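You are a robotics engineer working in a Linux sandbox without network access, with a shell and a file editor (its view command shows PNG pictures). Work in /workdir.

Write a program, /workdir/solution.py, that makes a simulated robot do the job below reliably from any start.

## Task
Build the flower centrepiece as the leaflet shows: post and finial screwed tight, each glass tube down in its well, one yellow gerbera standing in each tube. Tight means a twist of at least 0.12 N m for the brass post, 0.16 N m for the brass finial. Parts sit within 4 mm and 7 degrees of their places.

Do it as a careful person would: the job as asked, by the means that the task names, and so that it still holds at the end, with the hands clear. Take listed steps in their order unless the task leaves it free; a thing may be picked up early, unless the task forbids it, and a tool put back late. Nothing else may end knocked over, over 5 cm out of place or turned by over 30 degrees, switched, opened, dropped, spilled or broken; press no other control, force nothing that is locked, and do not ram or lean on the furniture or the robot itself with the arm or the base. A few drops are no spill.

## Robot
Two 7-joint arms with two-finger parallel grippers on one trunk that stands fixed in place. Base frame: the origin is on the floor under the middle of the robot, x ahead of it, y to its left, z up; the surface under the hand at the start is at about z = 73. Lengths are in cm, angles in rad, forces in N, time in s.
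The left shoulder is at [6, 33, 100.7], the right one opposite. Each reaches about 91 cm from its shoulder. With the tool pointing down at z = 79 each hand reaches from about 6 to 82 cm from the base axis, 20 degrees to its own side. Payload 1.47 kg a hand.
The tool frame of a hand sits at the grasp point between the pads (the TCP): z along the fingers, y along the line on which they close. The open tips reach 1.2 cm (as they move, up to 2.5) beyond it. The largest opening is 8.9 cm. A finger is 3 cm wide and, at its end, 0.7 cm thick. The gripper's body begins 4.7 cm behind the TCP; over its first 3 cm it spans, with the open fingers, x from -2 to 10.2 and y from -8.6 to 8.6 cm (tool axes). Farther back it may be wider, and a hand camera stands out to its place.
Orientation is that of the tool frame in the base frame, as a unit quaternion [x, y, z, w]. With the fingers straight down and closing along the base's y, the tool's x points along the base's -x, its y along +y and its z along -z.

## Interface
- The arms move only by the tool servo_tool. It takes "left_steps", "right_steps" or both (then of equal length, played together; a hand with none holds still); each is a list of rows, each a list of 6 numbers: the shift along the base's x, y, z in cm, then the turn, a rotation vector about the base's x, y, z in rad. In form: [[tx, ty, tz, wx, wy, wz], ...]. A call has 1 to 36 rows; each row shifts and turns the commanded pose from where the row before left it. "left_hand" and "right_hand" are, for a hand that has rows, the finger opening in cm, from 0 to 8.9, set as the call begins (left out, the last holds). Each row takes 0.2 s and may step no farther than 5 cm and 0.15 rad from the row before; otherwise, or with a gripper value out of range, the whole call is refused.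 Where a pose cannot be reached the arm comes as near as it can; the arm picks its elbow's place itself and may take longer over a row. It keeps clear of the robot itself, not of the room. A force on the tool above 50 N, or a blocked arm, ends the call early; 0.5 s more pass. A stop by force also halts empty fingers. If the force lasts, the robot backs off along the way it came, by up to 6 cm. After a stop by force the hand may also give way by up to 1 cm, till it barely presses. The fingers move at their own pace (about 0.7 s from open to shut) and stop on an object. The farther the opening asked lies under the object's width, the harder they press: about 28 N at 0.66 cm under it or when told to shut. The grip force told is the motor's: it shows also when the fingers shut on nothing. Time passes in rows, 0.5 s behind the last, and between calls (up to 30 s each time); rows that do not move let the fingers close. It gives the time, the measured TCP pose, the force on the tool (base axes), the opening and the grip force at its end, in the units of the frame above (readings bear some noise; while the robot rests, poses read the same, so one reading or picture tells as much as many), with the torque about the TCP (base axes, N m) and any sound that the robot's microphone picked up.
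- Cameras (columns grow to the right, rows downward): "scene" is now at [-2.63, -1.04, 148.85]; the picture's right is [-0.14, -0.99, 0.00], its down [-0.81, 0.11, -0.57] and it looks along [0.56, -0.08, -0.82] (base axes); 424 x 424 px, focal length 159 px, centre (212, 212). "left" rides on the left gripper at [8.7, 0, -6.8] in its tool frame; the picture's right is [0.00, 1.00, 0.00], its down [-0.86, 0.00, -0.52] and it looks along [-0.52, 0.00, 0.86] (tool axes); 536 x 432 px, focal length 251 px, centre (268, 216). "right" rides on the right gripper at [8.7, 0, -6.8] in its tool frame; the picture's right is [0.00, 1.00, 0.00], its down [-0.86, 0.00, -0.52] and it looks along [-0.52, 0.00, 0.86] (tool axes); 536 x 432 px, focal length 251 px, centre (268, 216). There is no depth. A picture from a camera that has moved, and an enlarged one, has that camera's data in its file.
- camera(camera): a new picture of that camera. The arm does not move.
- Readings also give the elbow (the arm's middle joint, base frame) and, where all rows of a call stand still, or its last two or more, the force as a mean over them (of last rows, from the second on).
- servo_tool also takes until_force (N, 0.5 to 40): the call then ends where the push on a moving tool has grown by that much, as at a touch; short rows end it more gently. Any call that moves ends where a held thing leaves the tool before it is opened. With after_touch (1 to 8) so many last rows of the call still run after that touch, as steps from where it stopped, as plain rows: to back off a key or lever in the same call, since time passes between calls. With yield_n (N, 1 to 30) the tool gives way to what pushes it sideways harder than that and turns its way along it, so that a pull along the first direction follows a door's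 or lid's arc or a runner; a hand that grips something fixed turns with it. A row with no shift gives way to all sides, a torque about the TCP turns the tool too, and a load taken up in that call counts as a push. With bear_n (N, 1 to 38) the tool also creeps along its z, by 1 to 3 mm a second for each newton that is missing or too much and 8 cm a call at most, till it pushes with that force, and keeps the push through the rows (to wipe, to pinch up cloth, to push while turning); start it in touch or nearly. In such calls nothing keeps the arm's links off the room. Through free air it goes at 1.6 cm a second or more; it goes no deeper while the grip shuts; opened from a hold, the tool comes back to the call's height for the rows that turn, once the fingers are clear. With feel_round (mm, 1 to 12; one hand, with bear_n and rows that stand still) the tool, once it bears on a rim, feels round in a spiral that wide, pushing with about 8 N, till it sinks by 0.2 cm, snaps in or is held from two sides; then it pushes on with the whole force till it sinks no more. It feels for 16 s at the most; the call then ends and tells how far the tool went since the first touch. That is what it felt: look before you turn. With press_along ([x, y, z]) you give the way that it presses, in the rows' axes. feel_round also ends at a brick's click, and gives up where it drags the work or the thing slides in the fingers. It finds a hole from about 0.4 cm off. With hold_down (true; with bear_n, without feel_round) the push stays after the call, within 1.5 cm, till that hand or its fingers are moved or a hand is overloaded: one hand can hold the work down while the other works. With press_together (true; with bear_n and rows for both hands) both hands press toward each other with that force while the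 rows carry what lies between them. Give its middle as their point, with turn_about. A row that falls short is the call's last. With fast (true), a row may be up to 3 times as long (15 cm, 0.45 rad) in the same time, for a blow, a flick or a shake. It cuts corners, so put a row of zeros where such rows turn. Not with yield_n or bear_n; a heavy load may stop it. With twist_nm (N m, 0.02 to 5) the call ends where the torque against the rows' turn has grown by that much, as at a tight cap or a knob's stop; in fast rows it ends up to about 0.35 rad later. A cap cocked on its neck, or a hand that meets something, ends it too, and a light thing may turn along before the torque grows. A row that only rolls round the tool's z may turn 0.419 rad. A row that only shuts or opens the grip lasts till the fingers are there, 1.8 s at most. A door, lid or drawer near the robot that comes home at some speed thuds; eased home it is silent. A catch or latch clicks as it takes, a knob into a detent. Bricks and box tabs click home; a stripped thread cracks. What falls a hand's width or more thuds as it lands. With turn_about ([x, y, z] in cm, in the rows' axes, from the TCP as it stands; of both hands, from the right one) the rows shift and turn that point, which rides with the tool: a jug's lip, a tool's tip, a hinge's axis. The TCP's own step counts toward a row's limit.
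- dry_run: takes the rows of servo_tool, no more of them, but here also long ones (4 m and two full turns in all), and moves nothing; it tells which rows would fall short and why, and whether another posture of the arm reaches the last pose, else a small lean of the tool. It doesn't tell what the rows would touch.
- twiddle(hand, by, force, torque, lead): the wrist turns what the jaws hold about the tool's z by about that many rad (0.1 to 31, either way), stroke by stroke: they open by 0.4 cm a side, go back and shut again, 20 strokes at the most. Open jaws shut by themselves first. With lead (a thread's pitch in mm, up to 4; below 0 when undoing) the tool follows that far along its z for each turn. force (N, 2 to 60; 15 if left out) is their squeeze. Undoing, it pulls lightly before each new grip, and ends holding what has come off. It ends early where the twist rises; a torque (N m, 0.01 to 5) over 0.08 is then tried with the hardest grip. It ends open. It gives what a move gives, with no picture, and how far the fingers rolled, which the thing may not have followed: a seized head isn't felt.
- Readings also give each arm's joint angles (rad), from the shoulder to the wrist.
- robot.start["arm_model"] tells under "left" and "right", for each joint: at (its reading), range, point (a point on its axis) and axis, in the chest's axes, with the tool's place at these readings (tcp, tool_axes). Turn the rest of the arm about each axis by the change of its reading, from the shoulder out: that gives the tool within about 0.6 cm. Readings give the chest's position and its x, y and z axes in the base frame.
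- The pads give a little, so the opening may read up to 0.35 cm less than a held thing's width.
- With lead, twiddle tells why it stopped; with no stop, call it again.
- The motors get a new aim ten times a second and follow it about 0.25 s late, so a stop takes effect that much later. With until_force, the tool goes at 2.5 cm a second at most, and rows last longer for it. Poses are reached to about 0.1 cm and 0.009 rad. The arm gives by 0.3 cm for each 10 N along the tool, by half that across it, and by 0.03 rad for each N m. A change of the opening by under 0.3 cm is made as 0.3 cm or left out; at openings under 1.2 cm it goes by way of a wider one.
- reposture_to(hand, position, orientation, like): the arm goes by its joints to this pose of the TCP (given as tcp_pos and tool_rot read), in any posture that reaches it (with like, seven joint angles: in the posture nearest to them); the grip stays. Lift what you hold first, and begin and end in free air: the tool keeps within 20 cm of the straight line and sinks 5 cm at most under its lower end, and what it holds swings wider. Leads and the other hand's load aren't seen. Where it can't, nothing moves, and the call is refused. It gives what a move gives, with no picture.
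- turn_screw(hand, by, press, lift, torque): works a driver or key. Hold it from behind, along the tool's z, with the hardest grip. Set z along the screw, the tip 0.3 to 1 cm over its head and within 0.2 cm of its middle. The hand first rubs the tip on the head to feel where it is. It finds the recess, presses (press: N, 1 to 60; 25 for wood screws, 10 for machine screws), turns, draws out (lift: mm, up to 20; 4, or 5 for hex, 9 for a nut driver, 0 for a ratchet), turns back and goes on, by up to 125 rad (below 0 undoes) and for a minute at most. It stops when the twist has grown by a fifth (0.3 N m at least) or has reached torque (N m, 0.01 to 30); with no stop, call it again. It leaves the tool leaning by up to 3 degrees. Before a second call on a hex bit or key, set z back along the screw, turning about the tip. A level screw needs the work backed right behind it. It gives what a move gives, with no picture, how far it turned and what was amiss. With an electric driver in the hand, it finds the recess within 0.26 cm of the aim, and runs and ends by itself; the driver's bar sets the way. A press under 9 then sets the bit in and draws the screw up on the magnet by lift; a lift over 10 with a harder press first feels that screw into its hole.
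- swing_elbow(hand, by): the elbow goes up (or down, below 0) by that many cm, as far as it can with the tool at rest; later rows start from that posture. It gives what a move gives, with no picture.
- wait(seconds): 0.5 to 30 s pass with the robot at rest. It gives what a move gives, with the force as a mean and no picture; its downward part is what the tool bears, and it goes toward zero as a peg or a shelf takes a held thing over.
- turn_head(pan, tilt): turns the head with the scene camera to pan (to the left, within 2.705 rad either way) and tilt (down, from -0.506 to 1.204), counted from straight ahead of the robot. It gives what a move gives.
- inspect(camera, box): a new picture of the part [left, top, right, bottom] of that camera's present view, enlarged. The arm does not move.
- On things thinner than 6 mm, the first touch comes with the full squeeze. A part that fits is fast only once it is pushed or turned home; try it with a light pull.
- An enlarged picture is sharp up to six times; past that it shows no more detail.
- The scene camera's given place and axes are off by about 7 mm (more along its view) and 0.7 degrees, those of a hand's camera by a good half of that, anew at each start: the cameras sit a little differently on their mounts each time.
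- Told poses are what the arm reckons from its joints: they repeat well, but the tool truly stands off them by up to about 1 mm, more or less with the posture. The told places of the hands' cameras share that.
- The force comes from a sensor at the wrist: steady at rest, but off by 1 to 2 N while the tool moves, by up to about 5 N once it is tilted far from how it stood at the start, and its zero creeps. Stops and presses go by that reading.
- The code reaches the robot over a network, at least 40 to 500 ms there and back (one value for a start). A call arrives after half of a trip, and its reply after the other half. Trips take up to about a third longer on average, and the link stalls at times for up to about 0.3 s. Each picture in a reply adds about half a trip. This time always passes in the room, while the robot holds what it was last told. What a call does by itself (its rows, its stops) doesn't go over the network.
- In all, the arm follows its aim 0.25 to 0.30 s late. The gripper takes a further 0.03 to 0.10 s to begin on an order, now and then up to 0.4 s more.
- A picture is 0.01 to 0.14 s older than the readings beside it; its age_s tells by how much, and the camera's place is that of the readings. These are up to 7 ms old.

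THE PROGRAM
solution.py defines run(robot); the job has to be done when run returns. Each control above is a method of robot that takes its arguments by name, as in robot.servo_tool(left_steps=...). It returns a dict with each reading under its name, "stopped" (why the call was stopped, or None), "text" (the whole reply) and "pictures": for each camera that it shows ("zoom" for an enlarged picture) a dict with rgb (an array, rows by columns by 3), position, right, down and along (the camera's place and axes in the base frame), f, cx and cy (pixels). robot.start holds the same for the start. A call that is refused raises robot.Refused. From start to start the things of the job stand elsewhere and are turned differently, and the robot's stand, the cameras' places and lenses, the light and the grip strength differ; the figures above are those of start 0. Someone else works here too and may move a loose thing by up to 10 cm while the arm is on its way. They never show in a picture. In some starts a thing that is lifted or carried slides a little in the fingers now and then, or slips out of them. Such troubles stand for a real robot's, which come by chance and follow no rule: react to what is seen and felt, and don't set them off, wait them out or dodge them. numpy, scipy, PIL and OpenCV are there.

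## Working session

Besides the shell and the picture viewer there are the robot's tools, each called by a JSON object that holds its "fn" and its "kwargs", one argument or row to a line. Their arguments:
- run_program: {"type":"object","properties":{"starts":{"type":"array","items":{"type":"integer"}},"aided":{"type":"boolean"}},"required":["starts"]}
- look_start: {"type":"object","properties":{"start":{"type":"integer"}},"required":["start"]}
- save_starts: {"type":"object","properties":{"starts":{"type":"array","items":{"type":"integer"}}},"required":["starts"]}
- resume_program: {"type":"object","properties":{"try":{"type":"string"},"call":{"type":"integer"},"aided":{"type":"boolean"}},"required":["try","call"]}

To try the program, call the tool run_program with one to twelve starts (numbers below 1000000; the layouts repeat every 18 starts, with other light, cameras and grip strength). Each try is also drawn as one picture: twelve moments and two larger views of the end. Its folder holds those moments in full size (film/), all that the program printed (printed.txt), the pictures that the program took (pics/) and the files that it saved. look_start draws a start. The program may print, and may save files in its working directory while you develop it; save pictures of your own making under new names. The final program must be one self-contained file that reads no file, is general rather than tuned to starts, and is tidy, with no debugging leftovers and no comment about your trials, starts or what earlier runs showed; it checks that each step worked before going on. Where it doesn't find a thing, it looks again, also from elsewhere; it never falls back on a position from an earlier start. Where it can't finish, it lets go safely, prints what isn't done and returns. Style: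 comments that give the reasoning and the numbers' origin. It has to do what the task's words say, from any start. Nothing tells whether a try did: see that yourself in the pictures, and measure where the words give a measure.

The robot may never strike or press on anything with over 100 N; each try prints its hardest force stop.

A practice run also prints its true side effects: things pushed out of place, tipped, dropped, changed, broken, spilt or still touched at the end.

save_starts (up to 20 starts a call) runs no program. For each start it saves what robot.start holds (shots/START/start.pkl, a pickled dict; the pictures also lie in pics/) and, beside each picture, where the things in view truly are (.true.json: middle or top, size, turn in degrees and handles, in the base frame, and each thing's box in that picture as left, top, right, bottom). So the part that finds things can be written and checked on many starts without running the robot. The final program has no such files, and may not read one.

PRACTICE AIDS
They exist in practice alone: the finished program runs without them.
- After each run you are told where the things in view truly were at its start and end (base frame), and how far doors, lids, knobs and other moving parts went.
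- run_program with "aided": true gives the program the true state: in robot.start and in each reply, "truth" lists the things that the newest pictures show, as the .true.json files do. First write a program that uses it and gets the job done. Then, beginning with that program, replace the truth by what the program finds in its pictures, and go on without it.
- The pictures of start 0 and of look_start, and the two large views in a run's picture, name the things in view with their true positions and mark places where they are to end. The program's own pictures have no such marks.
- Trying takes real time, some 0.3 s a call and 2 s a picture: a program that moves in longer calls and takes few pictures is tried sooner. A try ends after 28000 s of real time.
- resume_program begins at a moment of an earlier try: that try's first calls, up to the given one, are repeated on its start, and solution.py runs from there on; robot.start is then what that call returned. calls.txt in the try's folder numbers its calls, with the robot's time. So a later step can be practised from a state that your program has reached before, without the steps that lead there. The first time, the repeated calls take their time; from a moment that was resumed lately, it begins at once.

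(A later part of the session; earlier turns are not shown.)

```bash
cd /workdir && cat src/p5*.py src/p6*.py | head -c 29500
```

```text
SEARCH_LOW, SEARCH_HIGH = (20.0, -75.0), (92.0, 50.0)  # the top that the hands can reach


def round_edges(plan, views, z, radius):
    """Per cell: how well the pictures show an edge running round it at this height and radius."""
    votes, seen = sum(np.array(ring_votes(plan, *edges(plan, view, z, 0.3), radius, 0.15)) for view in views)
    return votes / (seen + 0.5)


def find_foot(views, ring_z=FOOT_TOP, ring_r=WELL_R):
    """The foot: a big round edge with five small ones inside, its wells or the holder's rings."""
    plan = Plan(SEARCH_LOW, SEARCH_HIGH, 0.2)
    five, angle = five_fold(plan, round_edges(plan, views, ring_z, ring_r))
    # The foot scores 0.3 to 0.6 here, and nothing else above 0.2.
    for cell in plan.peaks(np.minimum(round_edges(plan, views, FOOT_TOP, FOOT_R), 2 * five), 0.2, FOOT_R):
        return Foot(plan.point(cell, TABLE), angle[cell])
    return None


def find_holder(views, foot):
    """The holder as five dark rings: flat on the table, or else each at a height of its own."""
    plan = Plan(SEARCH_LOW, SEARCH_HIGH, 0.2)
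    for levels in (np.array([TABLE]), np.arange(TABLE, POST_TOP + 3.0, 0.6)):
        votes = np.array([round_edges(plan, views, z + RING_HEIGHT / 2, RING_OUT) for z in levels])
        # A tilt draws the rings closer together in the plan.
        five, angle = five_fold(plan, ndimage.maximum_filter(votes.max(0), 1 if len(levels) == 1 else 3))
        for cell in plan.peaks(five, 0.25, 2.0)[:5]:  # on the table it scores 0.5 to 0.6, and nothing else above 0.2
            holder = Holder(plan.point(cell, TABLE), angle[cell])
            rings = holder.rings(0.0) - holder.base
            near = ndimage.maximum_filter(votes, (1, 3, 3))[(slice(None), *plan.index(holder.rings(0.0)))]
            weights = near.max(0).clip(0.01)[:, None] ** 2
            slope_x, slope_y, z = np.linalg.lstsq(np.c_[rings[:, :2], np.ones(5)] * weights,
                                                  levels[near.argmax(0), None] * weights, rcond=None)[0][:, 0]
            holder = Holder(at_height(holder.base, z), holder.angle, np.array([-slope_x, -slope_y, 1.0]))
            holder, shares = refine(holder, best_views(views, holder.base), stereo=len(levels) > 1)
            note("holder", holder.base.round(2), holder.axis.round(2), five[cell].round(2), shares.round(2))
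            wells = apart(holder.base, foot.base) < 1.0 and holder.base[2] < FOOT_TOP + 0.5
            if np.median(shares) > 0.5 and not wells:
                return holder
    return None


def find_standing_tubes(views):
    """Likely tubes with their scores, best first: dark rings that line up at the height of a rim."""
    plan = Plan(SEARCH_LOW, SEARCH_HIGH, 0.1)
    score = np.zeros(plan.x.shape)
    for z in (TABLE + TUBE_LENGTH, TABLE + TUBE_LENGTH + 0.5):  # on the table, or in the wooden stand
        total = weight = 0
        for view in views:
            votes, seen = ring_votes(plan, *dark_lines(plan, view, z), (TUBE_R + TUBE_BORE_R) / 2, 0.1)
            # A rim is dark only from above.  The root lets no single picture carry the vote.
            steep = np.clip((view.steepness(plan.x, plan.y, z) - 0.72) / 0.2, 0, 1)
            total, weight = total + steep * np.sqrt(np.maximum(votes * seen, 0)), weight + steep * seen
        score = np.maximum(score, (total / (weight + 0.35)) ** 2)
    return [(Tube(plan.point(cell, TABLE)), score[cell]) for cell in plan.peaks(score, 0.2, 2 * TUBE_R - 0.2)]


def find_lying_tubes(views, table):
    """Likely lying tubes, best first: two faint parallel edges, between which the glass greys the table's blue."""
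    plan = Plan(SEARCH_LOW, SEARCH_HIGH, 0.15)
    field = redness = weight = 0
    for view in views:
        one, seen = edges(plan, view, TABLE + TUBE_R, 0.1)
        steep = np.clip(view.steepness(plan.x, plan.y, TABLE) - 0.7, 0, 1) * seen
        red = np.clip(view.lay(view.tones(), plan, TABLE + TUBE_R)[..., 0], -0.3, 0.1)
        field, redness, weight = field + one * steep, redness + np.nan_to_num(red) * steep, weight + steep
    field, redness = field / (weight + 0.1), redness / (weight + 1e-6)
    clear = redness < table[0] / 4
    x, y = plan.offsets(TUBE_LENGTH / 2 + 1.0)
    score, angle = np.zeros(plan.x.shape), np.zeros(plan.x.shape)
    for turn in np.arange(0.0, 180.0, 6.0):
        cos, sin = heading(turn)[:2]
        along, across = x * cos + y * sin, y * cos - x * sin

        def strip(image, side, width, ends=(-TUBE_LENGTH / 2, TUBE_LENGTH / 2)):
            kernel = (np.abs(across - side) < width / 2) & (along > min(ends)) & (along < max(ends))
            return correlate(image, kernel / kernel.sum())

        lengthwise = -(field * np.exp(-2j * np.radians(turn))).real
        votes = np.array([strip(lengthwise, side, 0.6, (0.0, end))
                          for side in (-1.15, 1.15) for end in (-TUBE_LENGTH / 2, TUBE_LENGTH / 2)])
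        votes = (votes.min(0) + votes.mean(0)) / 2 * (votes.min(0) > 0.03) * strip(clear, 0.0, 2.0) ** 3
        inside, beside = (np.minimum(strip(redness, -side, 0.8), strip(redness, side, 0.8)) for side in (0.5, 2.2))
        votes *= np.clip((inside - beside) / 0.02, 0.2, 1.0)
        angle[votes > score] = turn
        score = np.maximum(score, votes)
    return [(Tube(plan.point(cell, TABLE + TUBE_R) - TUBE_LENGTH / 2 * heading(angle[cell]), heading(angle[cell])),
             score[cell]) for cell in plan.peaks(score, 0.12, 4.0)]


def openness(tube, view):
    """How a lying tube's top end looks from along its axis: a dark ring, up to 1, is open; a dark disc, to -1, closed."""
    brightness = view.tones()[..., 2].copy()
    rings, discs = [], []
    for along, aside in itertools.product(np.arange(-0.8, 0.81, 0.1), np.arange(-0.15, 0.16, 0.05)):
        end = tube.at(TUBE_LENGTH + along) + aside * np.cross(UP, tube.axis)
        inside, wall, outside = (view.read(brightness, circle(end, radius, tube.axis))
                                 for radius in (TUBE_BORE_R - 0.3, (TUBE_BORE_R + TUBE_R) / 2, TUBE_R + 0.2))
        rings.append(np.mean(wall < np.minimum(inside, outside) - 0.15))
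        discs.append(np.mean(inside < np.percentile(np.nan_to_num(outside), 70) - 0.4))
    note("end", max(rings).round(2), np.median(discs).round(2))
    return max(rings) - np.median(discs)


class Volume:
    """The space over the table, with the colours that the survey's pictures give each voxel.

    A voxel that all pictures show as gold or green lies in a thing of that
    colour; one through which some picture shows the table is empty.
    """

    def __init__(self, views, table):
        self.plan = Plan(SEARCH_LOW, SEARCH_HIGH, 0.3)
        self.levels = np.arange(TABLE + 0.2, TABLE + 13.0, 0.4)
        counts = np.zeros((len(self.levels), *self.plan.x.shape, 4), np.float32)
        for view in views:
            tones = view.tones()
            bare = (np.linalg.norm(tones[..., :2] - table[:2], axis=-1) < 0.085) & (tones[..., 2] > table[2] - 0.9)
            masks = np.dstack([is_gold(tones), is_green(tones), bare, np.isfinite(tones[..., 0])]).astype(np.float32)
            for count, z in zip(counts, self.levels):
                count += np.nan_to_num(view.lay(masks, self.plan, z))
        gold, green, self.bare, self.seen = np.moveaxis(counts, -1, 0)
        self.gold = (gold > 0.7 * self.seen) & (self.seen > 1.5)
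        self.green = (green > 0.55 * self.seen) & (self.seen > 1.5)

    def points(self, mask):
        level, row, column = np.nonzero(mask)
        return np.c_[self.plan.x[row, column], self.plan.y[row, column], self.levels[level]]

    def blobs(self, mask, least):
        """The points of each lump that has enough voxels."""
        labels, count = ndimage.label(ndimage.binary_dilation(mask), np.ones((3, 3, 3)))
        points = self.points(mask)
        lumps = (points[labels[mask] == label] for label in range(1, count + 1))
        return [lump for lump in lumps if len(lump) >= least]

    def ground(self, things):
        """Maps of the bare table and of the height of all that is not one of these things."""
        plan = self.plan
        bare = self.bare[0] > 0.9
        heights = np.cumprod(self.bare < 0.9, axis=0).sum(0) * 0.4
        heights[heights > 12.5] = 27.0  # taller than the volume: as tall as a leaflet

        # The table reaches as far as its colour does.  What hides its far part is a leaflet,
        # which leans back by 36 degrees.
        body = ndimage.binary_opening(bare, np.ones((5, 5)))
        labels, _ = ndimage.label(body)
        body = labels == np.bincount(labels[body]).argmax()
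        across = body.sum(0) * plan.cell > 8.0
        near = np.percentile(np.where(body, plan.x, np.inf).min(0)[across], 20)
        on_table = (plan.x > near + 0.6) & ndimage.binary_erosion(across, iterations=3)[None]
        far = np.where(body, plan.x, -np.inf).max(0)
        heights = np.where(plan.x > far, np.minimum((plan.x - far) * 1.4, 27.0), heights) * on_table
        for thing in things:
            footprint = np.ones(plan.x.shape, bool)
            points = thing.surface()
            footprint[plan.index(points[points[:, 2] < thing.lowest() + 2.2])] = False
            under = ndimage.distance_transform_edt(footprint) * plan.cell < 1.0
            heights[under] = np.minimum(heights[under], max(thing.lowest() - TABLE - 0.5, 0.0))
        return bare & on_table, ndimage.grey_opening(heights, (3, 3))


def principal(points):
    """The middle of a lump, its long direction, and its extent along that."""
    centre = points.mean(0)
    direction = np.linalg.svd(points - centre, full_matrices=False)[2][0]
    along = (points - centre) @ direction
    return centre + direction * (along.max() + along.min()) / 2, direction, float(np.ptp(along))


def along_line(points, origin, direction, width):
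    """Which of the points lie near a line, and how far along it they are."""
    along = (points - origin) @ direction
    return np.linalg.norm(points - origin - along[:, None] * direction, axis=1) < width, along


def fullest_stretch(points, origin, direction, width):
    """Which of the points lie near a line, on that stretch of a stem's length where the most do."""
    near, along = along_line(points, origin, direction, width)
    starts = np.sort(along[near])
    start = starts[np.argmax(np.searchsorted(starts, starts + STEM_LENGTH) - np.arange(len(starts)))] if near.any() else 0.0
    return near & (along > start - 0.2) & (along < start + STEM_LENGTH + 0.2)


def straight_runs(points, least):
    """The straight runs among the points, fullest first.  They may cross each other, and have gaps."""
    chance = np.random.default_rng(0)
    while len(points) >= least:
        ones, others = chance.choice(points, (2, 4000))
        span = np.linalg.norm(others - ones, axis=1)
        tried = np.nonzero((span > 3.0) & (span < STEM_LENGTH))[0][:400]
        near = max((fullest_stretch(points, ones[k], unit(others[k] - ones[k]), 0.6) for k in tried), key=np.sum, default=0)
        if np.sum(near) < least:
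            return
        near |= fullest_stretch(points, *principal(points[near])[:2], 0.9)
        yield points[near]
        points = points[~near]


def find_flowers(views, volume, foot):
    """The loose flowers: straight green runs that point at a gold lump, the head."""
    fits, gold = [], volume.points(volume.gold)
    for run in itertools.islice(straight_runs(volume.points(volume.green), 30), 20):
        centre, direction, length = principal(run)
        for axis in (direction, -direction):  # another flower's head may lie at the stem's other end
            near, along = along_line(gold, centre, axis, 2.0)
            petals = along[near & (along > length / 2 - 2.0) & (along < HEAD_AT + 2.0 - length / 2)]
            if length > 6.0 and len(petals) >= 15:
                guess = Flower(centre + (np.median(petals) - HEAD_AT) * axis, axis)
                fits.append(refine(guess, best_views(views, centre), (1.0, 0.6, 0.3, 0.15), stereo=True))
    flowers = []
    for flower, shares in sorted(fits, key=lambda fitted: -fitted[1].sum()):
        # Where few pictures show a stem, its green is drawn out along their rays, and a poor double fits beside it.
        double = any(np.median(KDTree(one.stem()[:, :2]).query(flower.stem()[:, :2])[0]) < (0.5 if shares[0] > 0.8 else 2.2)
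                     for one in flowers)
        if shares[0] > 0.45 and not double:
            flowers.append(flower)
    return [flower for flower in flowers
            if flower.axis[2] < 0.97 or min(apart(flower.at(8.0), well) for well in foot.wells(0.0)) > TUBE_R]


def has_flower(tube, views):
    """Whether a head shows over a tube: a dark heart amid petals, yellow or bleached by glare."""
    top = tube.at(TUBE_FLOOR + FLOWER_LENGTH - 0.3)
    plan = Plan(top - 5.0, top + 5.0, 0.1)
    radii = np.hypot(*plan.offsets(2.3))
    ring, heart = (radii > 1.0) & (radii < 2.3), radii < 0.4
    scores = []
    for view in best_views(views, top, 3):
        redness, yellowness, brightness = np.moveaxis(view.lay(view.tones(), plan, top[2]), -1, 0)
        glare = view.lay(view.rgb[..., 0].astype(np.float32), plan, top[2]) > 235
        petals = correlate(((yellowness > 0.4) | glare) & (redness > -0.15), ring / ring.sum())
        contrast = correlate(np.nan_to_num(brightness, nan=4.0), ring / ring.sum() - heart / heart.sum())
        brown = correlate(redness + yellowness > 0.25, heart / heart.sum())  # unlike the black holder
        # A stem that leans as far as its tube allows has its head 1.9 cm off the middle.
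        scores.append((petals * brown * np.clip(contrast / 0.3, 0, 1))[np.hypot(plan.x - top[0], plan.y - top[1]) < 2.3].max())
    note("head", np.round(scores, 2))
    return bool(scores) and np.median(scores) > 0.65  # a head scores over 0.9, an empty tube under 0.4


def finial_attitudes(spot):
    """The ways a finial can rest: upright, on its head, on its band, or on the band's edge and one of its ends."""
    axes = [heading(way) * np.cos(rise) + UP * np.sin(rise)
            for rise in np.radians([0.0, 21.0, -44.0]) for way in np.arange(0.0, 360.0, 30.0)]
    return [Finial.resting(spot, axis) for axis in [UP, -UP] + axes]


def best_fit(guesses, views):
    """The one of these guesses that the pictures bear out best, refined, and its share of matched outline."""
    best = (guesses[0], 0.0)
    for guess in guesses:
        thing, shares = refine(guess, views)
        best = max(best, (thing, shares.mean()), key=lambda fitted: fitted[1])
        if best[1] > 0.9:
            break
    return best


def find_brass(views, volume, flowers, foot):
    """The loose post and finial, each as the gold lump and attitude that fits it best."""
    best = {}
    for lump in volume.blobs(volume.gold, 60):
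        centre, direction, length = principal(lump * [1, 1, 0])
        taken = [foot.base] + [flower.at(HEAD_AT) for flower in flowers]
        if length > 10.0 or lump[:, 2].min() > TABLE + 3.5 or any(apart(centre, point) < 1.2 for point in taken):
            continue
        floor = FOOT_TOP if apart(centre, foot.base) < FOOT_R else TABLE
        spot = at_height(lump.mean(0), floor)
        if length > 4.2:
            guesses = [Post(spot + POST_R * UP - way * POST_BODY / 2, way) for way in (direction, -direction)]
        else:
            guesses = [Post(spot)] + finial_attitudes(spot)[:14]
        thing, share = best_fit(guesses, best_views(views, spot))
        if share > best.get(thing.name, (0.45, None))[0]:
            best[thing.name] = (share, thing)
    return {name: thing for name, (_, thing) in best.items()}



# A grip: the point at a height on the thing's axis lies at a depth past the TCP, and by the offset toward the
# camera.  The turn is the hand's yaw, counted from the axis if the thing lies.  The fingers come down at the opening.
Grip = collections.namedtuple("Grip", "height depth turn lean roll opening offset", defaults=[0.0])

MARGIN = 0.35  # the least room that the hand keeps; close looks place things to about 0.1 cm
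AMPLE = 1.5  # more room than this is no gain


def opening_for(part):
    return 2 * part.radius + 2.0


def grip_pose(thing, grip):
    if thing.upright:
        axes = tilting(thing.axis) @ tool_axes(grip.turn, grip.lean)
    else:
        roll = Rotation.from_rotvec(np.radians(grip.roll) * thing.axis).as_matrix()
        axes = roll @ tool_axes(grip.turn + bearing(thing.axis), grip.lean)
    return pose_of(thing.at(grip.height) - axes @ [grip.offset, 0.0, grip.depth], axes)


def hand_room(pose, gap, obstacles):
    """How far the hand stays from the obstacles, and all but its finger tips from the table."""
    local = (obstacles - pose[:3]) @ tool_axes(*pose[3:])
    boxes = hand_boxes(gap)
    low, high = boxes[:, 0::2], boxes[:, 1::2]
    local = local[((local > low.min(0) - AMPLE) & (local < high.max(0) + AMPLE)).all(1)][:, None]
    room = np.linalg.norm(np.maximum(np.maximum(low - local, local - high), 0), axis=-1).min(initial=AMPLE)
    above = hand_corners(pose, gap)[:, 2] - TABLE
    return min(room, above[32:].min()) if above.min() > 0.05 else 0.0


class Load:
    """A thing as it sits in the fingers, which centre it between them."""

    def __init__(self, thing, pose, grip):
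        axes = tool_axes(*pose[3:])
        self.thing, self.taken_at, self.grip = thing, pose, grip
        self.base = (thing.base - pose[:3]) @ axes * [1, 0, 1]
        self.axis = unit(thing.axis @ axes * [1, 0, 1])
        self.points = (thing.surface() - pose[:3]) @ axes
        if isinstance(thing, Holder):
            self.spoke = (thing.rings(0.0)[0] - thing.base) @ axes

    def surface(self, pose):
        return pose[:3] + self.points @ tool_axes(*pose[3:]).T

    def at(self, pose):
        """The thing where it is with the hand at this pose."""
        axes = tool_axes(*pose[3:])
        if isinstance(self.thing, Holder):
            axis = axes @ self.axis
            return Holder(pose[:3] + axes @ self.base, bearing(axes @ self.spoke @ tilting(axis)), axis)
        return type(self.thing)(pose[:3] + axes @ self.base, axes @ self.axis)

    def standing(self, base, yaw):
        """The pose of the hand at which the thing stands upright on this point."""
        lean = np.degrees(np.arctan2(self.axis[0], -self.axis[2]))
        return pose_at(base - tool_axes(yaw, lean) @ self.base, wrap(yaw), lean)

    def lying(self, laid):
        """The pose of the hand, its closing line level, at which the thing lies like this one."""
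        side = np.sign(self.axis[0])  # whether its top end points toward the camera
        yaw = bearing(side * laid.axis)
        lean = np.degrees(np.arctan(self.axis[2] / self.axis[0]) + side * np.arcsin(laid.axis[2]))
        return pose_at(laid.base - tool_axes(yaw, lean) @ self.base, yaw, lean)


class Scene:
    """What stands where, and how a hand gets about in it."""

    def __init__(self):
        self.foot = None
        self.loose = []  # the parts that lie about
        self.stacked = 0  # how many of post, holder and finial are on the foot
        self.fast = 0  # how many of them are screwed or clamped tight
        self.tubes, self.flowers = set(), set()  # the wells that hold one
        self.clutter = np.zeros((0, 3))  # points on everything else
        self.bare = np.zeros((0, 3))  # points on the bare table

    def of_kind(self, kind):
        return [thing for thing in self.loose if isinstance(thing, kind)]

    def built(self):
        """The centrepiece as far as it is built."""
        foot = self.foot
        if foot is None:
            return []
        stack = [Post(at_height(foot.base, FOOT_TOP)), self.stacked > 1 and foot.holder(),
                 Finial(at_height(foot.base, HUB_TOP))]
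        return ([foot] + stack[:self.stacked] + [foot.tube(index) for index in self.tubes]
                + [foot.flower(index) for index in self.flowers])

    def obstacles(self, without=()):
        things = [thing for thing in self.loose + self.built() if thing not in without]
        return np.concatenate([self.clutter] + [thing.surface() for thing in things])

    def ceiling(self):
        """The height above which neither a part nor the centrepiece is in the way."""
        return 2.0 + (WELL_BOTTOM + TUBE_FLOOR + FLOWER_LENGTH if self.flowers else HUB_TOP + FINIAL_HEIGHT)

    def way(self, arm, goal, gap, obstacles, load=None, start=None):
        """A way to a pose: straight up, across above everything, and straight down.

        start is a pose with its joints, if not the present ones.  Returns the
        three waypoints and the joints at the last, or None if there is no way.
        """
        start, joints = start or (arm.pose, arm.joints)
        tree = KDTree(obstacles) if len(obstacles) else None
        turn = wrap(goal[3] - start[3])
        for turn in (turn, turn - np.copysign(360.0, turn)):  # the short way round may run the wrist to its stop
            goal = np.r_[goal[:3], start[3] + turn, goal[4:]]
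            sweep = [start] + between(start, goal, np.inf, 30.0)
            hang = max(pose[2] - hand_corners(pose, gap)[:, 2].min() for pose in sweep)
            if load:
                hang = max([hang] + [pose[2] - load.surface(pose)[:, 2].min() for pose in sweep])
            for level in self.ceiling() + hang + np.array([0.0, 12.0]):
                up, over = (shifted(pose, max(level - pose[2], 0.0) * UP) for pose in (start, goal))
                across, down = between(up, over, 2.5, 4.0), between(over, goal, 2.0)
                track = arm.chain.follow(joints, between(start, up, 2.5) + across + down)
                if track is None:
                    break
                if any(hand_room(pose, gap, obstacles) < MARGIN for pose in down):
                    return None
                links = np.concatenate([arm.chain.links(joints) for joints in track[::2] + track[-1:]])
                if links[:, 2].min() < TABLE + LINK_R + 1.0 or (tree and tree.query(links)[0].min() < LINK_R + 1.0):
                    break
                if all(hand_room(pose, gap, obstacles) > 1.0
                       and not (load and tree and tree.query(load.surface(pose))[0].min() < 1.0) for pose in across):
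                    return [up, over, goal], track[-1]
        return None

    def ways(self, arm, goals, gap, obstacles, load=None, start=None, tries=20):
        """The ways to those of the (cost, pose, label) goals that have one, roomiest and cheapest first."""
        rooms = [hand_room(pose, gap, obstacles) for _, pose, _ in goals]
        ranked = sorted((cost - rooms[index] + 3.0 * sum(alike(pose, other) for other in arm.shunned), index)
                        for index, (cost, pose, _) in enumerate(goals) if rooms[index] > MARGIN)
        for _, index in ranked[:tries]:
            _, pose, label = goals[index]
            way = self.way(arm, pose, gap, obstacles, load, start)
            if way:
                yield way[0], way[1], label

    def choose_grip(self, arm, thing, grips, places, obstacles):
        """The best of the (cost, grip) pairs with which the thing can be taken and brought to one of its places."""
        opening = opening_for(thing)
        goals = [(cost, grip_pose(thing, grip), grip) for cost, grip in grips]
        for way, joints, grip in self.ways(arm, goals, opening, obstacles, tries=60):
            load = Load(thing, way[-1], grip)
            if next(self.ways(arm, places(load), opening, obstacles, load, (way[-1], joints)), None):
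                return grip
        return None

    def way_out(self, arm, obstacles):
        """The poses, mostly none, by which a load that fell under the centrepiece's overhang gets out before it rises."""
        tree, points = KDTree(np.concatenate([part.surface() for part in self.built()])), arm.load.surface(arm.pose)

        def brushes(rise, aside):
            path = np.r_[np.linspace(0.5 * UP, rise * UP, 10), np.linspace(rise * UP, rise * UP + aside, 25),
                         aside + np.arange(rise, 20.0, 0.5)[:, None] * UP]
            return (tree.query(points + path[:, None], distance_upper_bound=0.5)[0] < 0.5).sum()

        if not brushes(1.0, 0.0 * UP):
            return []
        ways = [(rise, far * heading(way)) for far in (2.0, 4.0, 8.0, 12.0) for way in np.arange(0.0, 360.0, 30.0)
                for rise in (0.5, 2.0, 5.0)] + [(5.0, 0.0 * UP)]
        for rise, aside in sorted(ways, key=lambda way: brushes(*way) + np.linalg.norm(way[1]) - way[0]):
            up, out = shifted(arm.pose, rise * UP), shifted(arm.pose, rise * UP + aside)
            path = between(arm.pose, up, 1.0) + between(up, out, 1.0) + between(out, shifted(out, 15.0 * UP), 2.5)
            if arm.chain.follow(arm.joints, path) and all(hand_room(pose, arm.gap, obstacles) > MARGIN for pose in path):
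                return [up, out]
        return []

    def spots(self, arms, without, least):
        """(Cost, point) pairs of bare places with at least this much room: open and handy ones are cheap."""
        room = KDTree(self.obstacles([without])[:, :2]).query(self.bare[:, :2])[0]
        cost = np.where(room > least, 0.15 * np.maximum(10.0 - room, 0), np.inf)
        for arm in arms:  # a hand works best 35 to 55 cm from its shoulder
            reach = np.linalg.norm(self.bare[:, :2] - arm.shoulder[:2], axis=1)
            cost += 0.06 * np.maximum(np.abs(reach - 45.0) - 10.0, 0)
        cost += 0.005 * np.linalg.norm(self.bare - without.middle, axis=1)
        spots = []
        while np.isfinite(cost.min(initial=np.inf)) and len(spots) < 12:
            spots.append((cost.min(), self.bare[cost.argmin()]))
            cost[np.linalg.norm(self.bare - spots[-1][1], axis=1) < 4.0] = np.inf
        return spots


def low_grip(thing, height, turn, lean, offset=0.0, clear=0.25):
    """A grip on a fallen thing, as deep as leaves the tips' lower edge just clear of what it lies on."""
    cos, sin = np.cos(np.radians(lean)), np.sin(np.radians(lean))
    room = thing.at(height)[2] - thing.lowest() - clear - 1.6 * abs(sin) - offset * sin
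    return Grip(height, 2.45 - room / cos, turn, lean, 0.0, opening_for(thing), offset)


def fallen_finial_grips(finial, to_stand):
    """Grips on its band with a corner of the pads, from which the hand can turn it upright, or else level."""
    rise = (90.0 if to_stand else 0.0) - np.degrees(np.arcsin(finial.axis[2]))
    on_its_head = finial.axis[2] < -0.9
    grips = []
    for turn in np.arange(0.0, 360.0, 30.0) if on_its_head else (0.0, 180.0):
        for lean in np.arange(-35.0, 66.0, 5.0):
            # Near the table the camera bounds the lean one way, and the wrist the other.
            ends = [lean + rise, lean - rise] if on_its_head else [lean + rise * np.cos(np.radians(turn))]
            offset = -0.55 if lean > 0 else 0.7 if on_its_head else 0.15
            grips += [(max(abs(lean - 10), abs(end - 10)) / 40, low_grip(finial, FINIAL_BAND, turn, lean, offset))
                      for end in ends if -38.0 < end < 63.0]
    return grips


def stem_grips(flower, to_stand):
    """Grips on a flower's stem: for planting it, or else any that gets hold of it.  Tilts are toward its head."""
    rise, grips = np.degrees(np.arcsin(flower.axis[2])), []
    if to_stand:
        # The stem is best held above the part that goes into the tube.  The more the hand leans over the
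        # head, the lower it must hold the stem to clear the petals, and the farther the flower has to slide.
        holds = [(0.0, 11.9, 18.0), (0.1, 12.1, 9.0), (0.2, 12.3, 0.0), (1.0, 11.0, 27.0), (1.4, 10.0, 34.0)]
        holds += [(cost, height, tilt) for cost, height in ((1.5, 10.0), (2.0, 8.5)) for tilt in (0.0, 9.0, 18.0, 27.0)]
        rolls = (0.0, -12.0, 12.0, -22.0, 22.0)
    else:
        holds = [(abs(height - 11.0) / 8 + abs(tilt) / 60, height, tilt) for height in (11.0, 8.5, 6.0, 4.0, 2.5)
                 for tilt in (-65.0, -50.0, -35.0, -20.0, 0.0, 15.0, 30.0) if height + tilt / 15 < 12.5]
        rolls = (0.0, -22.0, 22.0, -45.0, 45.0, -90.0, 90.0)
    for (cost, height, tilt), turn, roll in itertools.product(holds, (0.0, 180.0), rolls):
        lean = tilt - rise if turn else rise - tilt
        grip = Grip(height, 1.6, turn, lean, roll, opening_for(flower))
        if not to_stand and flower.at(height)[2] < TABLE + 2.0 and abs(lean) < 70.0:
            # Close to the table, only the lower corner of the pads gets round the stem.
            grip = low_grip(flower, height, turn, lean, -np.clip(lean / 20, -1.0, 1.0))._replace(roll=roll)
        lean, roll = grip_pose(flower, grip)[4:]
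        # Turned about, the hand plants with its camera and its wrist underneath, which need the height of a good tilt.
        if -45.0 < lean < 85.0 and abs(roll) < 46.0 and not (to_stand and turn and tilt < 18.0):
            grips.append((cost + abs(roll) / 30 + turn / 400, grip))
    return grips


def grips_for(thing, to_stand=False):
    """The (cost, grip) pairs that suit a thing as it stands or lies."""
    opening = opening_for(thing)
    if isinstance(thing, Flower):
        return stem_grips(thing, to_stand)
    if thing.upright:
        # The finger tips end a little above what lies round the part once it is in its place.
        tips = {"post": 3.0, "holder": RING_HEIGHT + 0.2, "finial": 1.1, "tube": TUBE_LENGTH - 2.4}[thing.name]
        leans = (0.0, 6.0) if isinstance(thing, Holder) else (0.0, 10.0, 20.0, 30.0)
       
```

```bash
cd /workdir && cat src/p5*.py src/p6*.py | tail -c +29501
```

```text
 return [(abs(turn) / 400 + lean / 25, Grip(tips + 1.6 * np.sin(np.radians(lean)), 2.45, turn, lean, 0.0, opening))
                for turn in np.arange(-165.0, 166.0, 15.0) for lean in leans]
    if isinstance(thing, Finial):
        return fallen_finial_grips(thing, to_stand)
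    if to_stand:
        # The hand leans over the top end, so that it leans as far the other way once the thing stands.
        heights = (3.0, 2.2) if isinstance(thing, Post) else (6.5, 5.0)
        choices = [(cost + index / 5, height, turn, lean) for index, height in enumerate(heights)
                   for cost, turn, lean in ((0.0, 180.0, 45.0), (0.1, 180.0, 55.0), (0.2, 180.0, 35.0), (0.5, 180.0, 65.0),
                                            (0.5, 0.0, -35.0), (0.6, 0.0, -25.0), (0.8, 0.0, -15.0))]
    else:
        middle = POST_BODY / 2 if isinstance(thing, Post) else thing.length / 2
        choices = [(abs(lean) / 60 + abs(shift) / 5, middle + shift + np.cos(np.radians(turn)) * lean / 30, turn, lean)
                   for turn in (0.0, 180.0) for lean in (0.0, 15.0, -15.0, 30.0, 45.0) for shift in (0.0, -1.2, 1.2)]
    return [(cost + extra, low_grip(thing, *choice, clear=clear))
            for cost, *choice in choices for extra, clear in ((0.0, 0.25), (2.0, 0.55))]
```

```bash
cd /workdir && cat src/p7*.py
```

```text
HOME = {"left": (40.0, 39.6, 108.0), "right": (40.0, -39.6, 108.0)}  # high over the table's two ends
HOME_JOINTS = [0.0, -0.5, 0.0, 1.9, 0.0, 1.2, 0.0]  # elbow up, every joint far from its stops
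SURVEY_X = (36.0, 53.0, 70.0)
SURVEY_Y = {"right": (-52.0, -33.0, -14.0), "left": (43.0, 24.0, 5.0)}
SURVEY_HEIGHT = 39.0  # keeps the finger tips above the leaflet


class Worker:
    """The two arms in the scene: getting about, looking, taking and setting down."""

    def __init__(self, robot):
        self.robot, self.scene = robot, Scene()
        self.left, self.right = Arm(robot, "left"), Arm(robot, "right")
        self.calibrated = False
        self.table = None  # its tones
        self.surveys = 0

    def home(self, arm):
        goal = pose_at(HOME[arm.side], 0.0)
        if apart(arm.pose, goal) < 0.5 and arm.pose[2] > goal[2] - 0.5:
            return
        arm.move(shifted(arm.pose, max(goal[2] - arm.pose[2], 0.0) * UP))
        try:
            arm.reposture(goal, HOME_JOINTS)
        except self.robot.Refused:  # by its joints the hand would stray too far: bring it there straight first
            arm.rebase()
            arm.move(arm.unwrapped(goal))
            with contextlib.suppress(self.robot.Refused):
                arm.reposture(goal, HOME_JOINTS)
            arm.rebase()

    def obstacles(self, arm, without=()):
        other = self.left if arm is self.right else self.right
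        return np.concatenate([self.scene.obstacles(without), other.surface()])

    def travel(self, arm, goals, opening=None, without=(), legs=3):
        """Go to the best of the (cost, pose, label) goals, or with two legs to above it; returns its pose and label."""
        gap = arm.load.grip.opening if arm.load else opening or arm.gap
        for _ in range(2):
            for way, _, label in self.scene.ways(arm, goals, gap, self.obstacles(arm, without), arm.load):
                arm.goal = way[-1]
                for leg, pose in enumerate(way[:legs]):
                    if np.abs(pose - arm.pose).max() > 0.01:
                        arm.go(pose, step=3.0 if arm.load else 4.0, opening=opening if leg else None)
                return way[-1], label
            self.home(arm)  # its posture may be what stands in the way
        raise NoWay(f"the {arm.side} hand finds no clear way")

    def look(self, arm, target, radius, leans=(CAMERA_TILT,), yaws=None):
        """An enlarged picture of a point, by default from above, and with nothing in the line of sight if that can be."""
        if yaws is None:
            yaws, leans = bearing(target - arm.shoulder) + np.array([0.0, -35.0, 35.0, -70.0, 70.0]), (*leans, 42.0)
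        others, goals = self.scene.obstacles(), []
        tree = KDTree(others[np.linalg.norm(others - target, axis=1) > 4.0])
        for (rank, lean), yaw, back in itertools.product(enumerate(leans), yaws, (0.0, 6.0)):
            distance = max(22.0, 2.9 * radius) + back
            ray = target - np.arange(4.0, distance)[:, None] * (tool_axes(yaw, lean) @ CAMERA_AXES[2])
            cost = rank + abs(wrap(yaw - yaws[0], 180.0)) / 90 + back / 5 + 0.9 * (tree.query(ray)[0].min() < 1.3)
            goals.append((cost, viewpoint(target, distance, yaw, lean), None))
        self.travel(arm, goals, OPEN)
        return arm.photo(target, radius)

    def watch(self):
        """Put the right camera where it sees the left hand's work from the side."""
        target = at_height(self.scene.foot.base, TUBE_TOP + 8.0)
        goals = [(abs(yaw + 125) / 40 + abs(lean + 20) / 30, viewpoint(target, 34.0, yaw, lean), None)
                 for yaw in (-125.0, -110.0, -140.0, -95.0) for lean in (-20.0, -10.0, 0.0)]
        if not any(alike(pose, self.right.pose) for _, pose, _ in goals):
            self.home(self.left)
            self.travel(self.right, goals, OPEN)

    def overview(self, arm):
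        """Pictures of this hand's half of the table.  Each new survey takes them from other places."""
        shift = [0.0, -5.0, 4.0][self.surveys % 3]
        views = []
        for column, y in enumerate(SURVEY_Y[arm.side]):
            for x in SURVEY_X[::(-1) ** column]:
                pose = viewpoint(np.array([x - abs(shift) / 2, y + shift, TABLE]), SURVEY_HEIGHT, 0.0)
                if arm.chain.follow(arm.joints, between(arm.pose, pose, 3.0)):
                    arm.go(pose, opening=OPEN)
                    views.append(arm.photo())
        self.home(arm)
        return views

    def calibrate(self, arm, views, viewpoints, foot_known):
        """Find how the camera sits on its mount: it must show the same foot from every side."""
        foot = self.scene.foot
        top = at_height(foot.base, FOOT_TOP)
        views = [view for view in views if view.arm is arm and view.steepness(*top) > 0.8 and view.shows(top)]
        for distance, yaw, lean in viewpoints:
            with contextlib.suppress(Setback):  # not every place is within reach
                self.travel(arm, [(0.0, viewpoint(top, distance, yaw, lean), None)], OPEN)
                views.append(arm.photo(top, FOOT_R + 1.5))
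        self.home(arm)
        # The mount is off by about 0.4 cm and 0.4 degrees.
        spread = np.r_[np.array(foot.freedom()) * (0.02 if foot_known else 1.0), [0.6] * 3, [0.012] * 3]
        values, shares = fit(views, lambda trial: foot.varied(trial).shape(), np.zeros(len(spread)), spread,
                             (1.6, 0.8, 0.4, 0.2, 0.15), calibrate=True)
        note("calibrate", arm.side, len(views), values.round(3), shares.mean(1).round(2))
        if len(views) < 2 or shares.mean(1).min() < 0.3:
            arm.mount = np.zeros(6)
            raise Setback(f"the {arm.side} camera's pictures of the foot do not agree")
        self.scene.foot = foot.varied(values)
        marble = np.nanmedian(np.concatenate([view.read(view.smooth() - QUIET, circle(top, 3.2)) for view in views]), axis=0)
        arm.white = (arm.white * marble / marble.mean()).astype(np.float32)

    def survey(self):
        """Look over the whole table and note where everything is."""
        scene = self.scene
        views = self.overview(self.right) + self.overview(self.left)
        self.surveys += 1
        if self.calibrated:
            self.follow_foot(views)
        else:
            # Till they are calibrated, the two cameras may disagree by over a centimetre.
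            scene.foot = (find_foot([view for view in views if view.arm is self.right])
                          or find_foot([view for view in views if view.arm is self.left]))
            if scene.foot is None:
                raise Setback("the foot is not to be seen")
            self.calibrate(self.right, views, ((40, 0, 31), (26, 0, 31), (27, 80, 0), (27, -80, 0), (27, 0, 0)), False)
            toward = bearing(scene.foot.base - self.left.shoulder)
            self.calibrate(self.left, views, ((38, toward, 40), (27, toward, 40), (28, toward + 30, 55), (26, toward - 40, 45),
                                              (27, toward, 15)), True)
            self.calibrated = True
            ring = circle(scene.foot.base, FOOT_R + 2.5)
            self.table = np.nanmedian(np.concatenate([view.read(view.tones(), ring) for view in best_views(views, scene.foot.base)]), axis=0)

        volume = Volume(views, self.table)
        flowers = find_flowers(views, volume, scene.foot)
        brass = find_brass(views, volume, flowers, scene.foot)
        holder = find_holder(views, scene.foot) if scene.fast < 3 else None
        if holder and apart(holder.base, scene.foot.base) < 0.5 and abs(holder.base[2] - POST_TOP) < 0.4:
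            scene.stacked, scene.foot.twist = max(scene.stacked, 2), wrap(holder.angle - scene.foot.angle, 72.0)
            holder = None
        parts = [brass.get("post"), holder, brass.get("finial")]
        # A part that lies about has come off the stack.
        scene.stacked = next((index for index in range(scene.fast, scene.stacked) if parts[index]), scene.stacked)
        if scene.stacked < 2:
            scene.foot.twist = None
        scene.loose = flowers + [thing for thing in parts[scene.stacked:] if thing]
        if scene.fast == 3:
            self.see_wells(views)
        standing = [tube for tube, _ in find_standing_tubes(views) if self.is_free(tube)]
        missing = 5 - len(scene.tubes)
        self.map_clutter(volume, standing[:missing])
        for tube in standing[:missing + 2]:
            if len(scene.of_kind(Tube)) < missing:
                self.confirm(tube)
        if len(scene.of_kind(Tube)) < missing:
            for tube in [tube for tube, _ in find_lying_tubes(views, self.table) if self.is_free(tube)][:missing + 2]:
                if len(scene.of_kind(Tube)) < missing:
                    self.confirm(tube)
        self.map_clutter(volume)
        note("survey", [(thing.name, thing.middle.round(1), thing.upright) for thing in scene.loose])

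    def follow_foot(self, views):
        """Find the foot again in a survey's pictures, keeping the wells' numbers."""
        foot = self.scene.foot
        found = find_foot(views) if self.scene.stacked < 2 else find_foot(views, POST_TOP + RING_HEIGHT, RING_OUT)
        if found:  # flowers may hide too much of it
            foot = Foot(found.base, foot.angle + wrap(found.angle - foot.angle, 72.0), foot.twist)
        self.scene.foot = refine(foot, best_views(views, foot.base))[0]

    def see_wells(self, views):
        """Find which tubes hold a flower, and whether a well that was thought empty holds a tube."""
        scene = self.scene
        scene.flowers = {well for well in scene.tubes if has_flower(scene.foot.tube(well), views)}
        for well in set(range(5)) - scene.tubes:
            # Only from the side does a tube's rim stand clear of the holder's ring.
            scene.tubes.add(well)
            self.see_tube(well, self.look(self.right, *scene.foot.tube(well).sight(), leans=(0.0, 60.0)))

    def see_tube(self, well, view):
        """Check that a tube is down in this well.  One that stands too high counts as loose, to be put in anew."""
        place = self.scene.foot.tube(well)
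        tube, shares = refine(place, [view])
        note("tube in well", well, (tube.at(TUBE_LENGTH) - place.at(TUBE_LENGTH)).round(2), shares.round(2))
        if shares.mean() < 0.5 or tube.base[2] > WELL_BOTTOM + 0.45:
            self.scene.tubes.remove(well)
            if shares.mean() >= 0.5:
                self.scene.loose.append(tube)

    def is_free(self, tube):
        """Whether no known thing takes up the place of this supposed tube."""
        points = np.concatenate([thing.surface() for thing in self.scene.loose + self.scene.built()])
        inside = np.linspace(tube.at(1.0), tube.at(TUBE_LENGTH - 1.0), 9)
        if tube.upright:  # from above, the holder's rings and the wells look much like a tube's rim
            return (apart(tube.base, self.scene.foot.base) > FOOT_R
                    and KDTree(points[:, :2]).query(tube.base[:2])[0] > 1.0
                    and all(apart(tube.base, ring) > RING_OUT for holder in self.scene.of_kind(Holder) for ring in holder.rings(0.0)))
        return KDTree(points).query(inside)[0].min() > 0.9

    def confirm(self, tube):
        """Take a supposed tube into the scene if close looks bear it out."""
        arm = self.left if tube.middle[1] > 15.0 else self.right
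        try:
            view = self.look(arm, *tube.sight())
        except NoWay:
            return
        # The survey tells little of where along its axis a lying tube is.
        slides = (0.0,) if tube.upright else (0.0, -1.0, 1.0, -2.0, 2.0)
        tube, share = best_fit([Tube(tube.at(slide), tube.axis) for slide in slides], [view])
        note("confirm", tube.base.round(2), tube.upright, round(share, 2))
        if tube.upright:
            if share > 0.7:  # a tube's rim matches by 0.85 and more, a socket of the stand by 0.5
                self.scene.loose.append(tube)
        elif share > 0.4:
            ends = [tube, tube.end_for_end()]
            scores = [self.see_end(arm, one) for one in ends]
            note("ends", tube.middle.round(1), tube.axis.round(2), scores)
            if np.ptp(scores) > 0.35:
                self.scene.loose.append(ends[int(np.argmax(scores))])

    def see_end(self, arm, tube):
        """How open a lying tube's top end looks; undecided if the camera does not get there."""
        yaws = bearing(tube.axis) + np.array([0.0, -20.0, 20.0])
        for yaws, leans in ((yaws, (-12.0, -2.0)), (yaws + 180.0, (72.0,))):
            with contextlib.suppress(NoWay):
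                return openness(tube, self.look(arm, tube.at(TUBE_LENGTH), 3.0, leans, yaws))
        return 0.0

    def examine(self, finial):
        """Find from above and from the side which way up the finial is."""
        views = [self.look(self.right, *finial.sight(), leans) for leans in ((CAMERA_TILT,), (0.0, 60.0))]
        found, share = best_fit(finial_attitudes(at_height(finial.middle, finial.lowest())), views)
        note("examine", found.middle.round(2), found.axis.round(2), round(share, 2))
        if share < 0.5:
            raise Setback("the finial is not where it was")
        self.scene.loose[self.scene.loose.index(finial)] = found

    def map_clutter(self, volume, others=()):
        scene, plan = self.scene, volume.plan
        bare, heights = volume.ground(scene.loose + scene.built() + list(others))
        heights = ndimage.maximum_filter(heights, 2)
        points = np.dstack([plan.x, plan.y, TABLE + heights])[::3, ::3]
        scene.clutter = points[heights[::3, ::3] > 0]
        inner = ndimage.distance_transform_edt(ndimage.binary_closing(bare, iterations=2)) * plan.cell
        scene.bare = points[(inner[::3, ::3] > 3.5) & (heights[::3, ::3] == 0)]

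    def see(self, thing, views):
        """Bring the scene up to date with the newest of these pictures of a loose thing."""
        found = refine(thing, views, (0.8, 0.4, 0.2, 0.12), stereo=thing.propped and len(views) > 1)[0]
        shares = refine(found, views[-1:], (0.15,))[1]
        note("see", thing.name, found.base.round(2), found.axis.round(3), getattr(found, "angle", ""), shares.round(2))
        if max(shares[0], shares.mean()) < 0.35:  # the fingers may hide all but a part of its main outline
            views[-1].arm.shunned.append(views[-1].arm.goal)
            raise Setback(f"the {thing.name} is not where it was")
        self.scene.loose[self.scene.loose.index(thing)] = found
        return found

    def see_foot(self, arm, view=None):
        foot = self.scene.foot
        view = view or arm.photo(at_height(foot.base, FOOT_TOP + 2.0), FOOT_R + 2.5)
        found, shares = refine(foot, [view], (0.8, 0.4, 0.2, 0.12))
        note("foot", found.base.round(2), round(found.angle, 1), found.twist, shares.round(2))
        if np.sort(shares)[-4:].mean() < 0.4:  # the hand's load and the tubes hide many of the edges
            raise Setback("the foot is not where it was")
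        self.scene.foot = found
        return view

    def take(self, arm, thing, places, to_stand=False):
        """Take a thing so that it can be brought to one of its places.  Returns False if no grip allows that."""
        scene = self.scene
        if not grips_for(thing, to_stand):
            return False
        target, radius = thing.sight()
        try:
            views = [self.look(arm, target, radius, (CAMERA_TILT,) if thing.upright else (13.0, CAMERA_TILT))]
        except NoWay:
            return False
        thing = self.see(thing, views)
        for _ in range(2):
            grip = scene.choose_grip(arm, thing, grips_for(thing, to_stand), places, self.obstacles(arm, [thing]))
            if grip:
                break
            self.home(arm)
        else:
            return False
        note("grip", thing.name, np.round(grip, 2))

        # Look once more from just above it: it may have been moved while the hand came.
        pose, _ = self.travel(arm, [(0.0, grip_pose(thing, grip), None)], grip.opening, [thing], legs=2)
        rise = max(4.0, thing.surface()[:, 2].max() + 1.5 - hand_corners(pose, grip.opening)[:, 2].min())
        arm.go(shifted(pose, rise * UP), opening=grip.opening)
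        thing = self.see(thing, views + [arm.photo(target, radius)])
        pose = arm.unwrapped(grip_pose(thing, grip))
        arm.go(shifted(pose, (rise - 1.0) * UP))
        arm.go(shifted(pose, 0.8 * UP), until_force=6.0)
        arm.settle()
        arm.go(pose, step=0.4, until_force=6.0)
        gap = arm.grip(0.0)
        note("gripped", gap, arm.tcp - pose[:3], arm.force)
        if not -0.45 < gap - 2 * thing.radius < 0.2:
            arm.grip(grip.opening)
            raise Setback(f"the fingers did not close on the {thing.name}")
        scene.loose.remove(thing)
        arm.load = Load(thing, arm.measured(), grip)
        for pose in scene.way_out(arm, self.obstacles(arm)):
            note("way out", (pose - arm.pose).round(1))
            arm.go(pose, step=1.0, until_force=8.0)
        return True

    def let_go(self, arm):
        opening, arm.load = arm.load.grip.opening, None
        arm.grip(opening)

    def set_down(self, arm, goals):
        """Lower the load on the table at the best of these goals, till it touches."""
        pose, _ = self.travel(arm, goals, legs=2)
        arm.go(shifted(pose, 3.0 * UP))
        arm.move(shifted(pose, -1.5 * UP), step=0.4, until_force=3.0)
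        note("set down", arm.tcp - pose[:3], arm.force)
        arm.check_load()
        thing = arm.load.at(pose)
        self.let_go(arm)
        self.scene.loose.append(thing)
        arm.rise(6.0)

    def standing_places(self, arm, load):
        return [(cost + abs(yaw) / 300, load.standing(spot, yaw), None)
                for cost, spot in self.scene.spots([arm], load.thing, 4.0) for yaw in np.arange(-160.0, 161.0, 20.0)]

    def resting_places(self, arm, load):
        """Poses that put the load on a bare spot just as it stood or lay when it was taken."""
        middle = at_height(load.thing.middle, load.thing.lowest())
        return [(cost, shifted(load.taken_at, spot - middle), None) for cost, spot in self.scene.spots([arm], load.thing, 8.0)]

    def shift(self, arm, thing, places, to_stand=False):
        """Move a thing to another place on the table; returns False if it can't be taken."""
        if not self.take(arm, thing, places, to_stand):
            return False
        self.set_down(arm, places(arm.load))
        return True

    def stand(self, arm, thing):
        """Stand a thing upright on an open spot."""
        return self.shift(arm, thing, lambda load: self.standing_places(arm, load), not thing.upright)

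    def lay_open(self, arm, thing, taker, places):
        """Lay a thing where the taker's hand has the room to take it and bring it upright to one of its places."""
        scene = self.scene
        self.home(self.left)
        self.home(self.right)
        obstacles = self.obstacles(taker, [thing])
        near_things, near_bare = KDTree(obstacles), KDTree(scene.bare[:, :2])

        def suits(laid):
            points = laid.surface()
            if near_things.query(points)[0].min() < 1.5 or near_bare.query(points[:, :2])[0].max() > 3.5:
                return False
            grips = [(cost, grip) for cost, grip in grips_for(laid, True)
                     if hand_room(grip_pose(laid, grip), grip.opening, obstacles) > 2 * MARGIN]
            return grips and scene.choose_grip(taker, laid, grips, places, obstacles)

        spots = scene.spots([arm, taker], thing, 4.0)
        choices = ((cost, spot, bearing(taker.shoulder - spot) + turn) for turn in (-70, 70, -35, 35, 0, -110, 110, -150, 150)
                   for cost, spot in spots)
        # A round thing rolls a little when it is let go, so the choice has to hold to either side.
        choices = [(cost, thing.lying(spot, way)) for cost, spot, way in itertools.islice(
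            (one for one in choices if all(suits(thing.lying(one[1], one[2] + off)) for off in (-10.0, 10.0))), 16)]
        note("lay open", arm.side, [(laid.middle.round(0), round(bearing(laid.axis))) for _, laid in choices])
        return bool(choices) and self.shift(arm, thing, lambda load: [(cost, load.lying(laid), None) for cost, laid in choices])

    def in_order(self, kind):
        """The loose things of a kind, those nearest the foot first: they would be the most in the way later."""
        foot = self.scene.foot
        things = self.scene.of_kind(kind)
        if not things:
            raise Setback(f"no loose {kind.name} is to be seen")
        if kind is Flower:  # of a heap the topmost comes first; else the room beyond the head counts, which the camera needs
            return sorted(things, key=lambda flower: (sum(flower.lies_under(other) for other in things),
                                                      apart(flower.at(HEAD_AT + 5.0), foot.base)))
        return sorted(things, key=lambda thing: (not thing.upright, apart(thing.base, foot.base)))

    def make_ready(self, arm, index, places):
        """Do one thing that helps to take this loose part: stand it up, lay it open, or move a tube out of the way."""
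        loose = self.scene.loose  # a close look replaces the part in this list

        def on_the_spot(load):
            return [(0.0, load.standing(at_height(load.thing.middle, TABLE), yaw), None) for yaw in range(0, 360, 30)]

        if isinstance(loose[index], Flower):
            if any(self.lay_open(helper, loose[index], arm, places) for helper in (self.left, self.right)):
                return True
        elif not loose[index].upright:
            if self.stand(arm, loose[index]) or any(self.lay_open(helper, loose[index], arm, on_the_spot)
                                                    for helper in (self.right, self.left)):
                return True
        middle = loose[index].middle
        near = [tube for tube in self.scene.of_kind(Tube) if tube.upright and 0.0 < apart(tube.base, middle) < 14.0]
        return any(self.stand(arm, tube) for tube in sorted(near, key=lambda tube: apart(tube.base, middle)))

    def fetch(self, arm, kind, places):
        """Take a part for one of its places, first making it ready for that if need be."""
        for _ in range(8):
            if kind is Finial:
                self.examine(self.in_order(kind)[0])
            if kind is Flower:
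                self.watch()
            order = [self.scene.loose.index(thing) for thing in self.in_order(kind)]
            for index in order:
                thing = self.scene.loose[index]
                if (thing.upright or kind is Flower) and self.take(arm, thing, places, kind is Flower):
                    return
                if kind is Flower and self.make_ready(arm, index, places):  # each planted one leaves less room
                    break
            else:
                if kind is Flower or not any(self.make_ready(arm, index, places) for index in reversed(order)):
                    break
        raise Setback(f"there is no room to take the {kind.name}")
```

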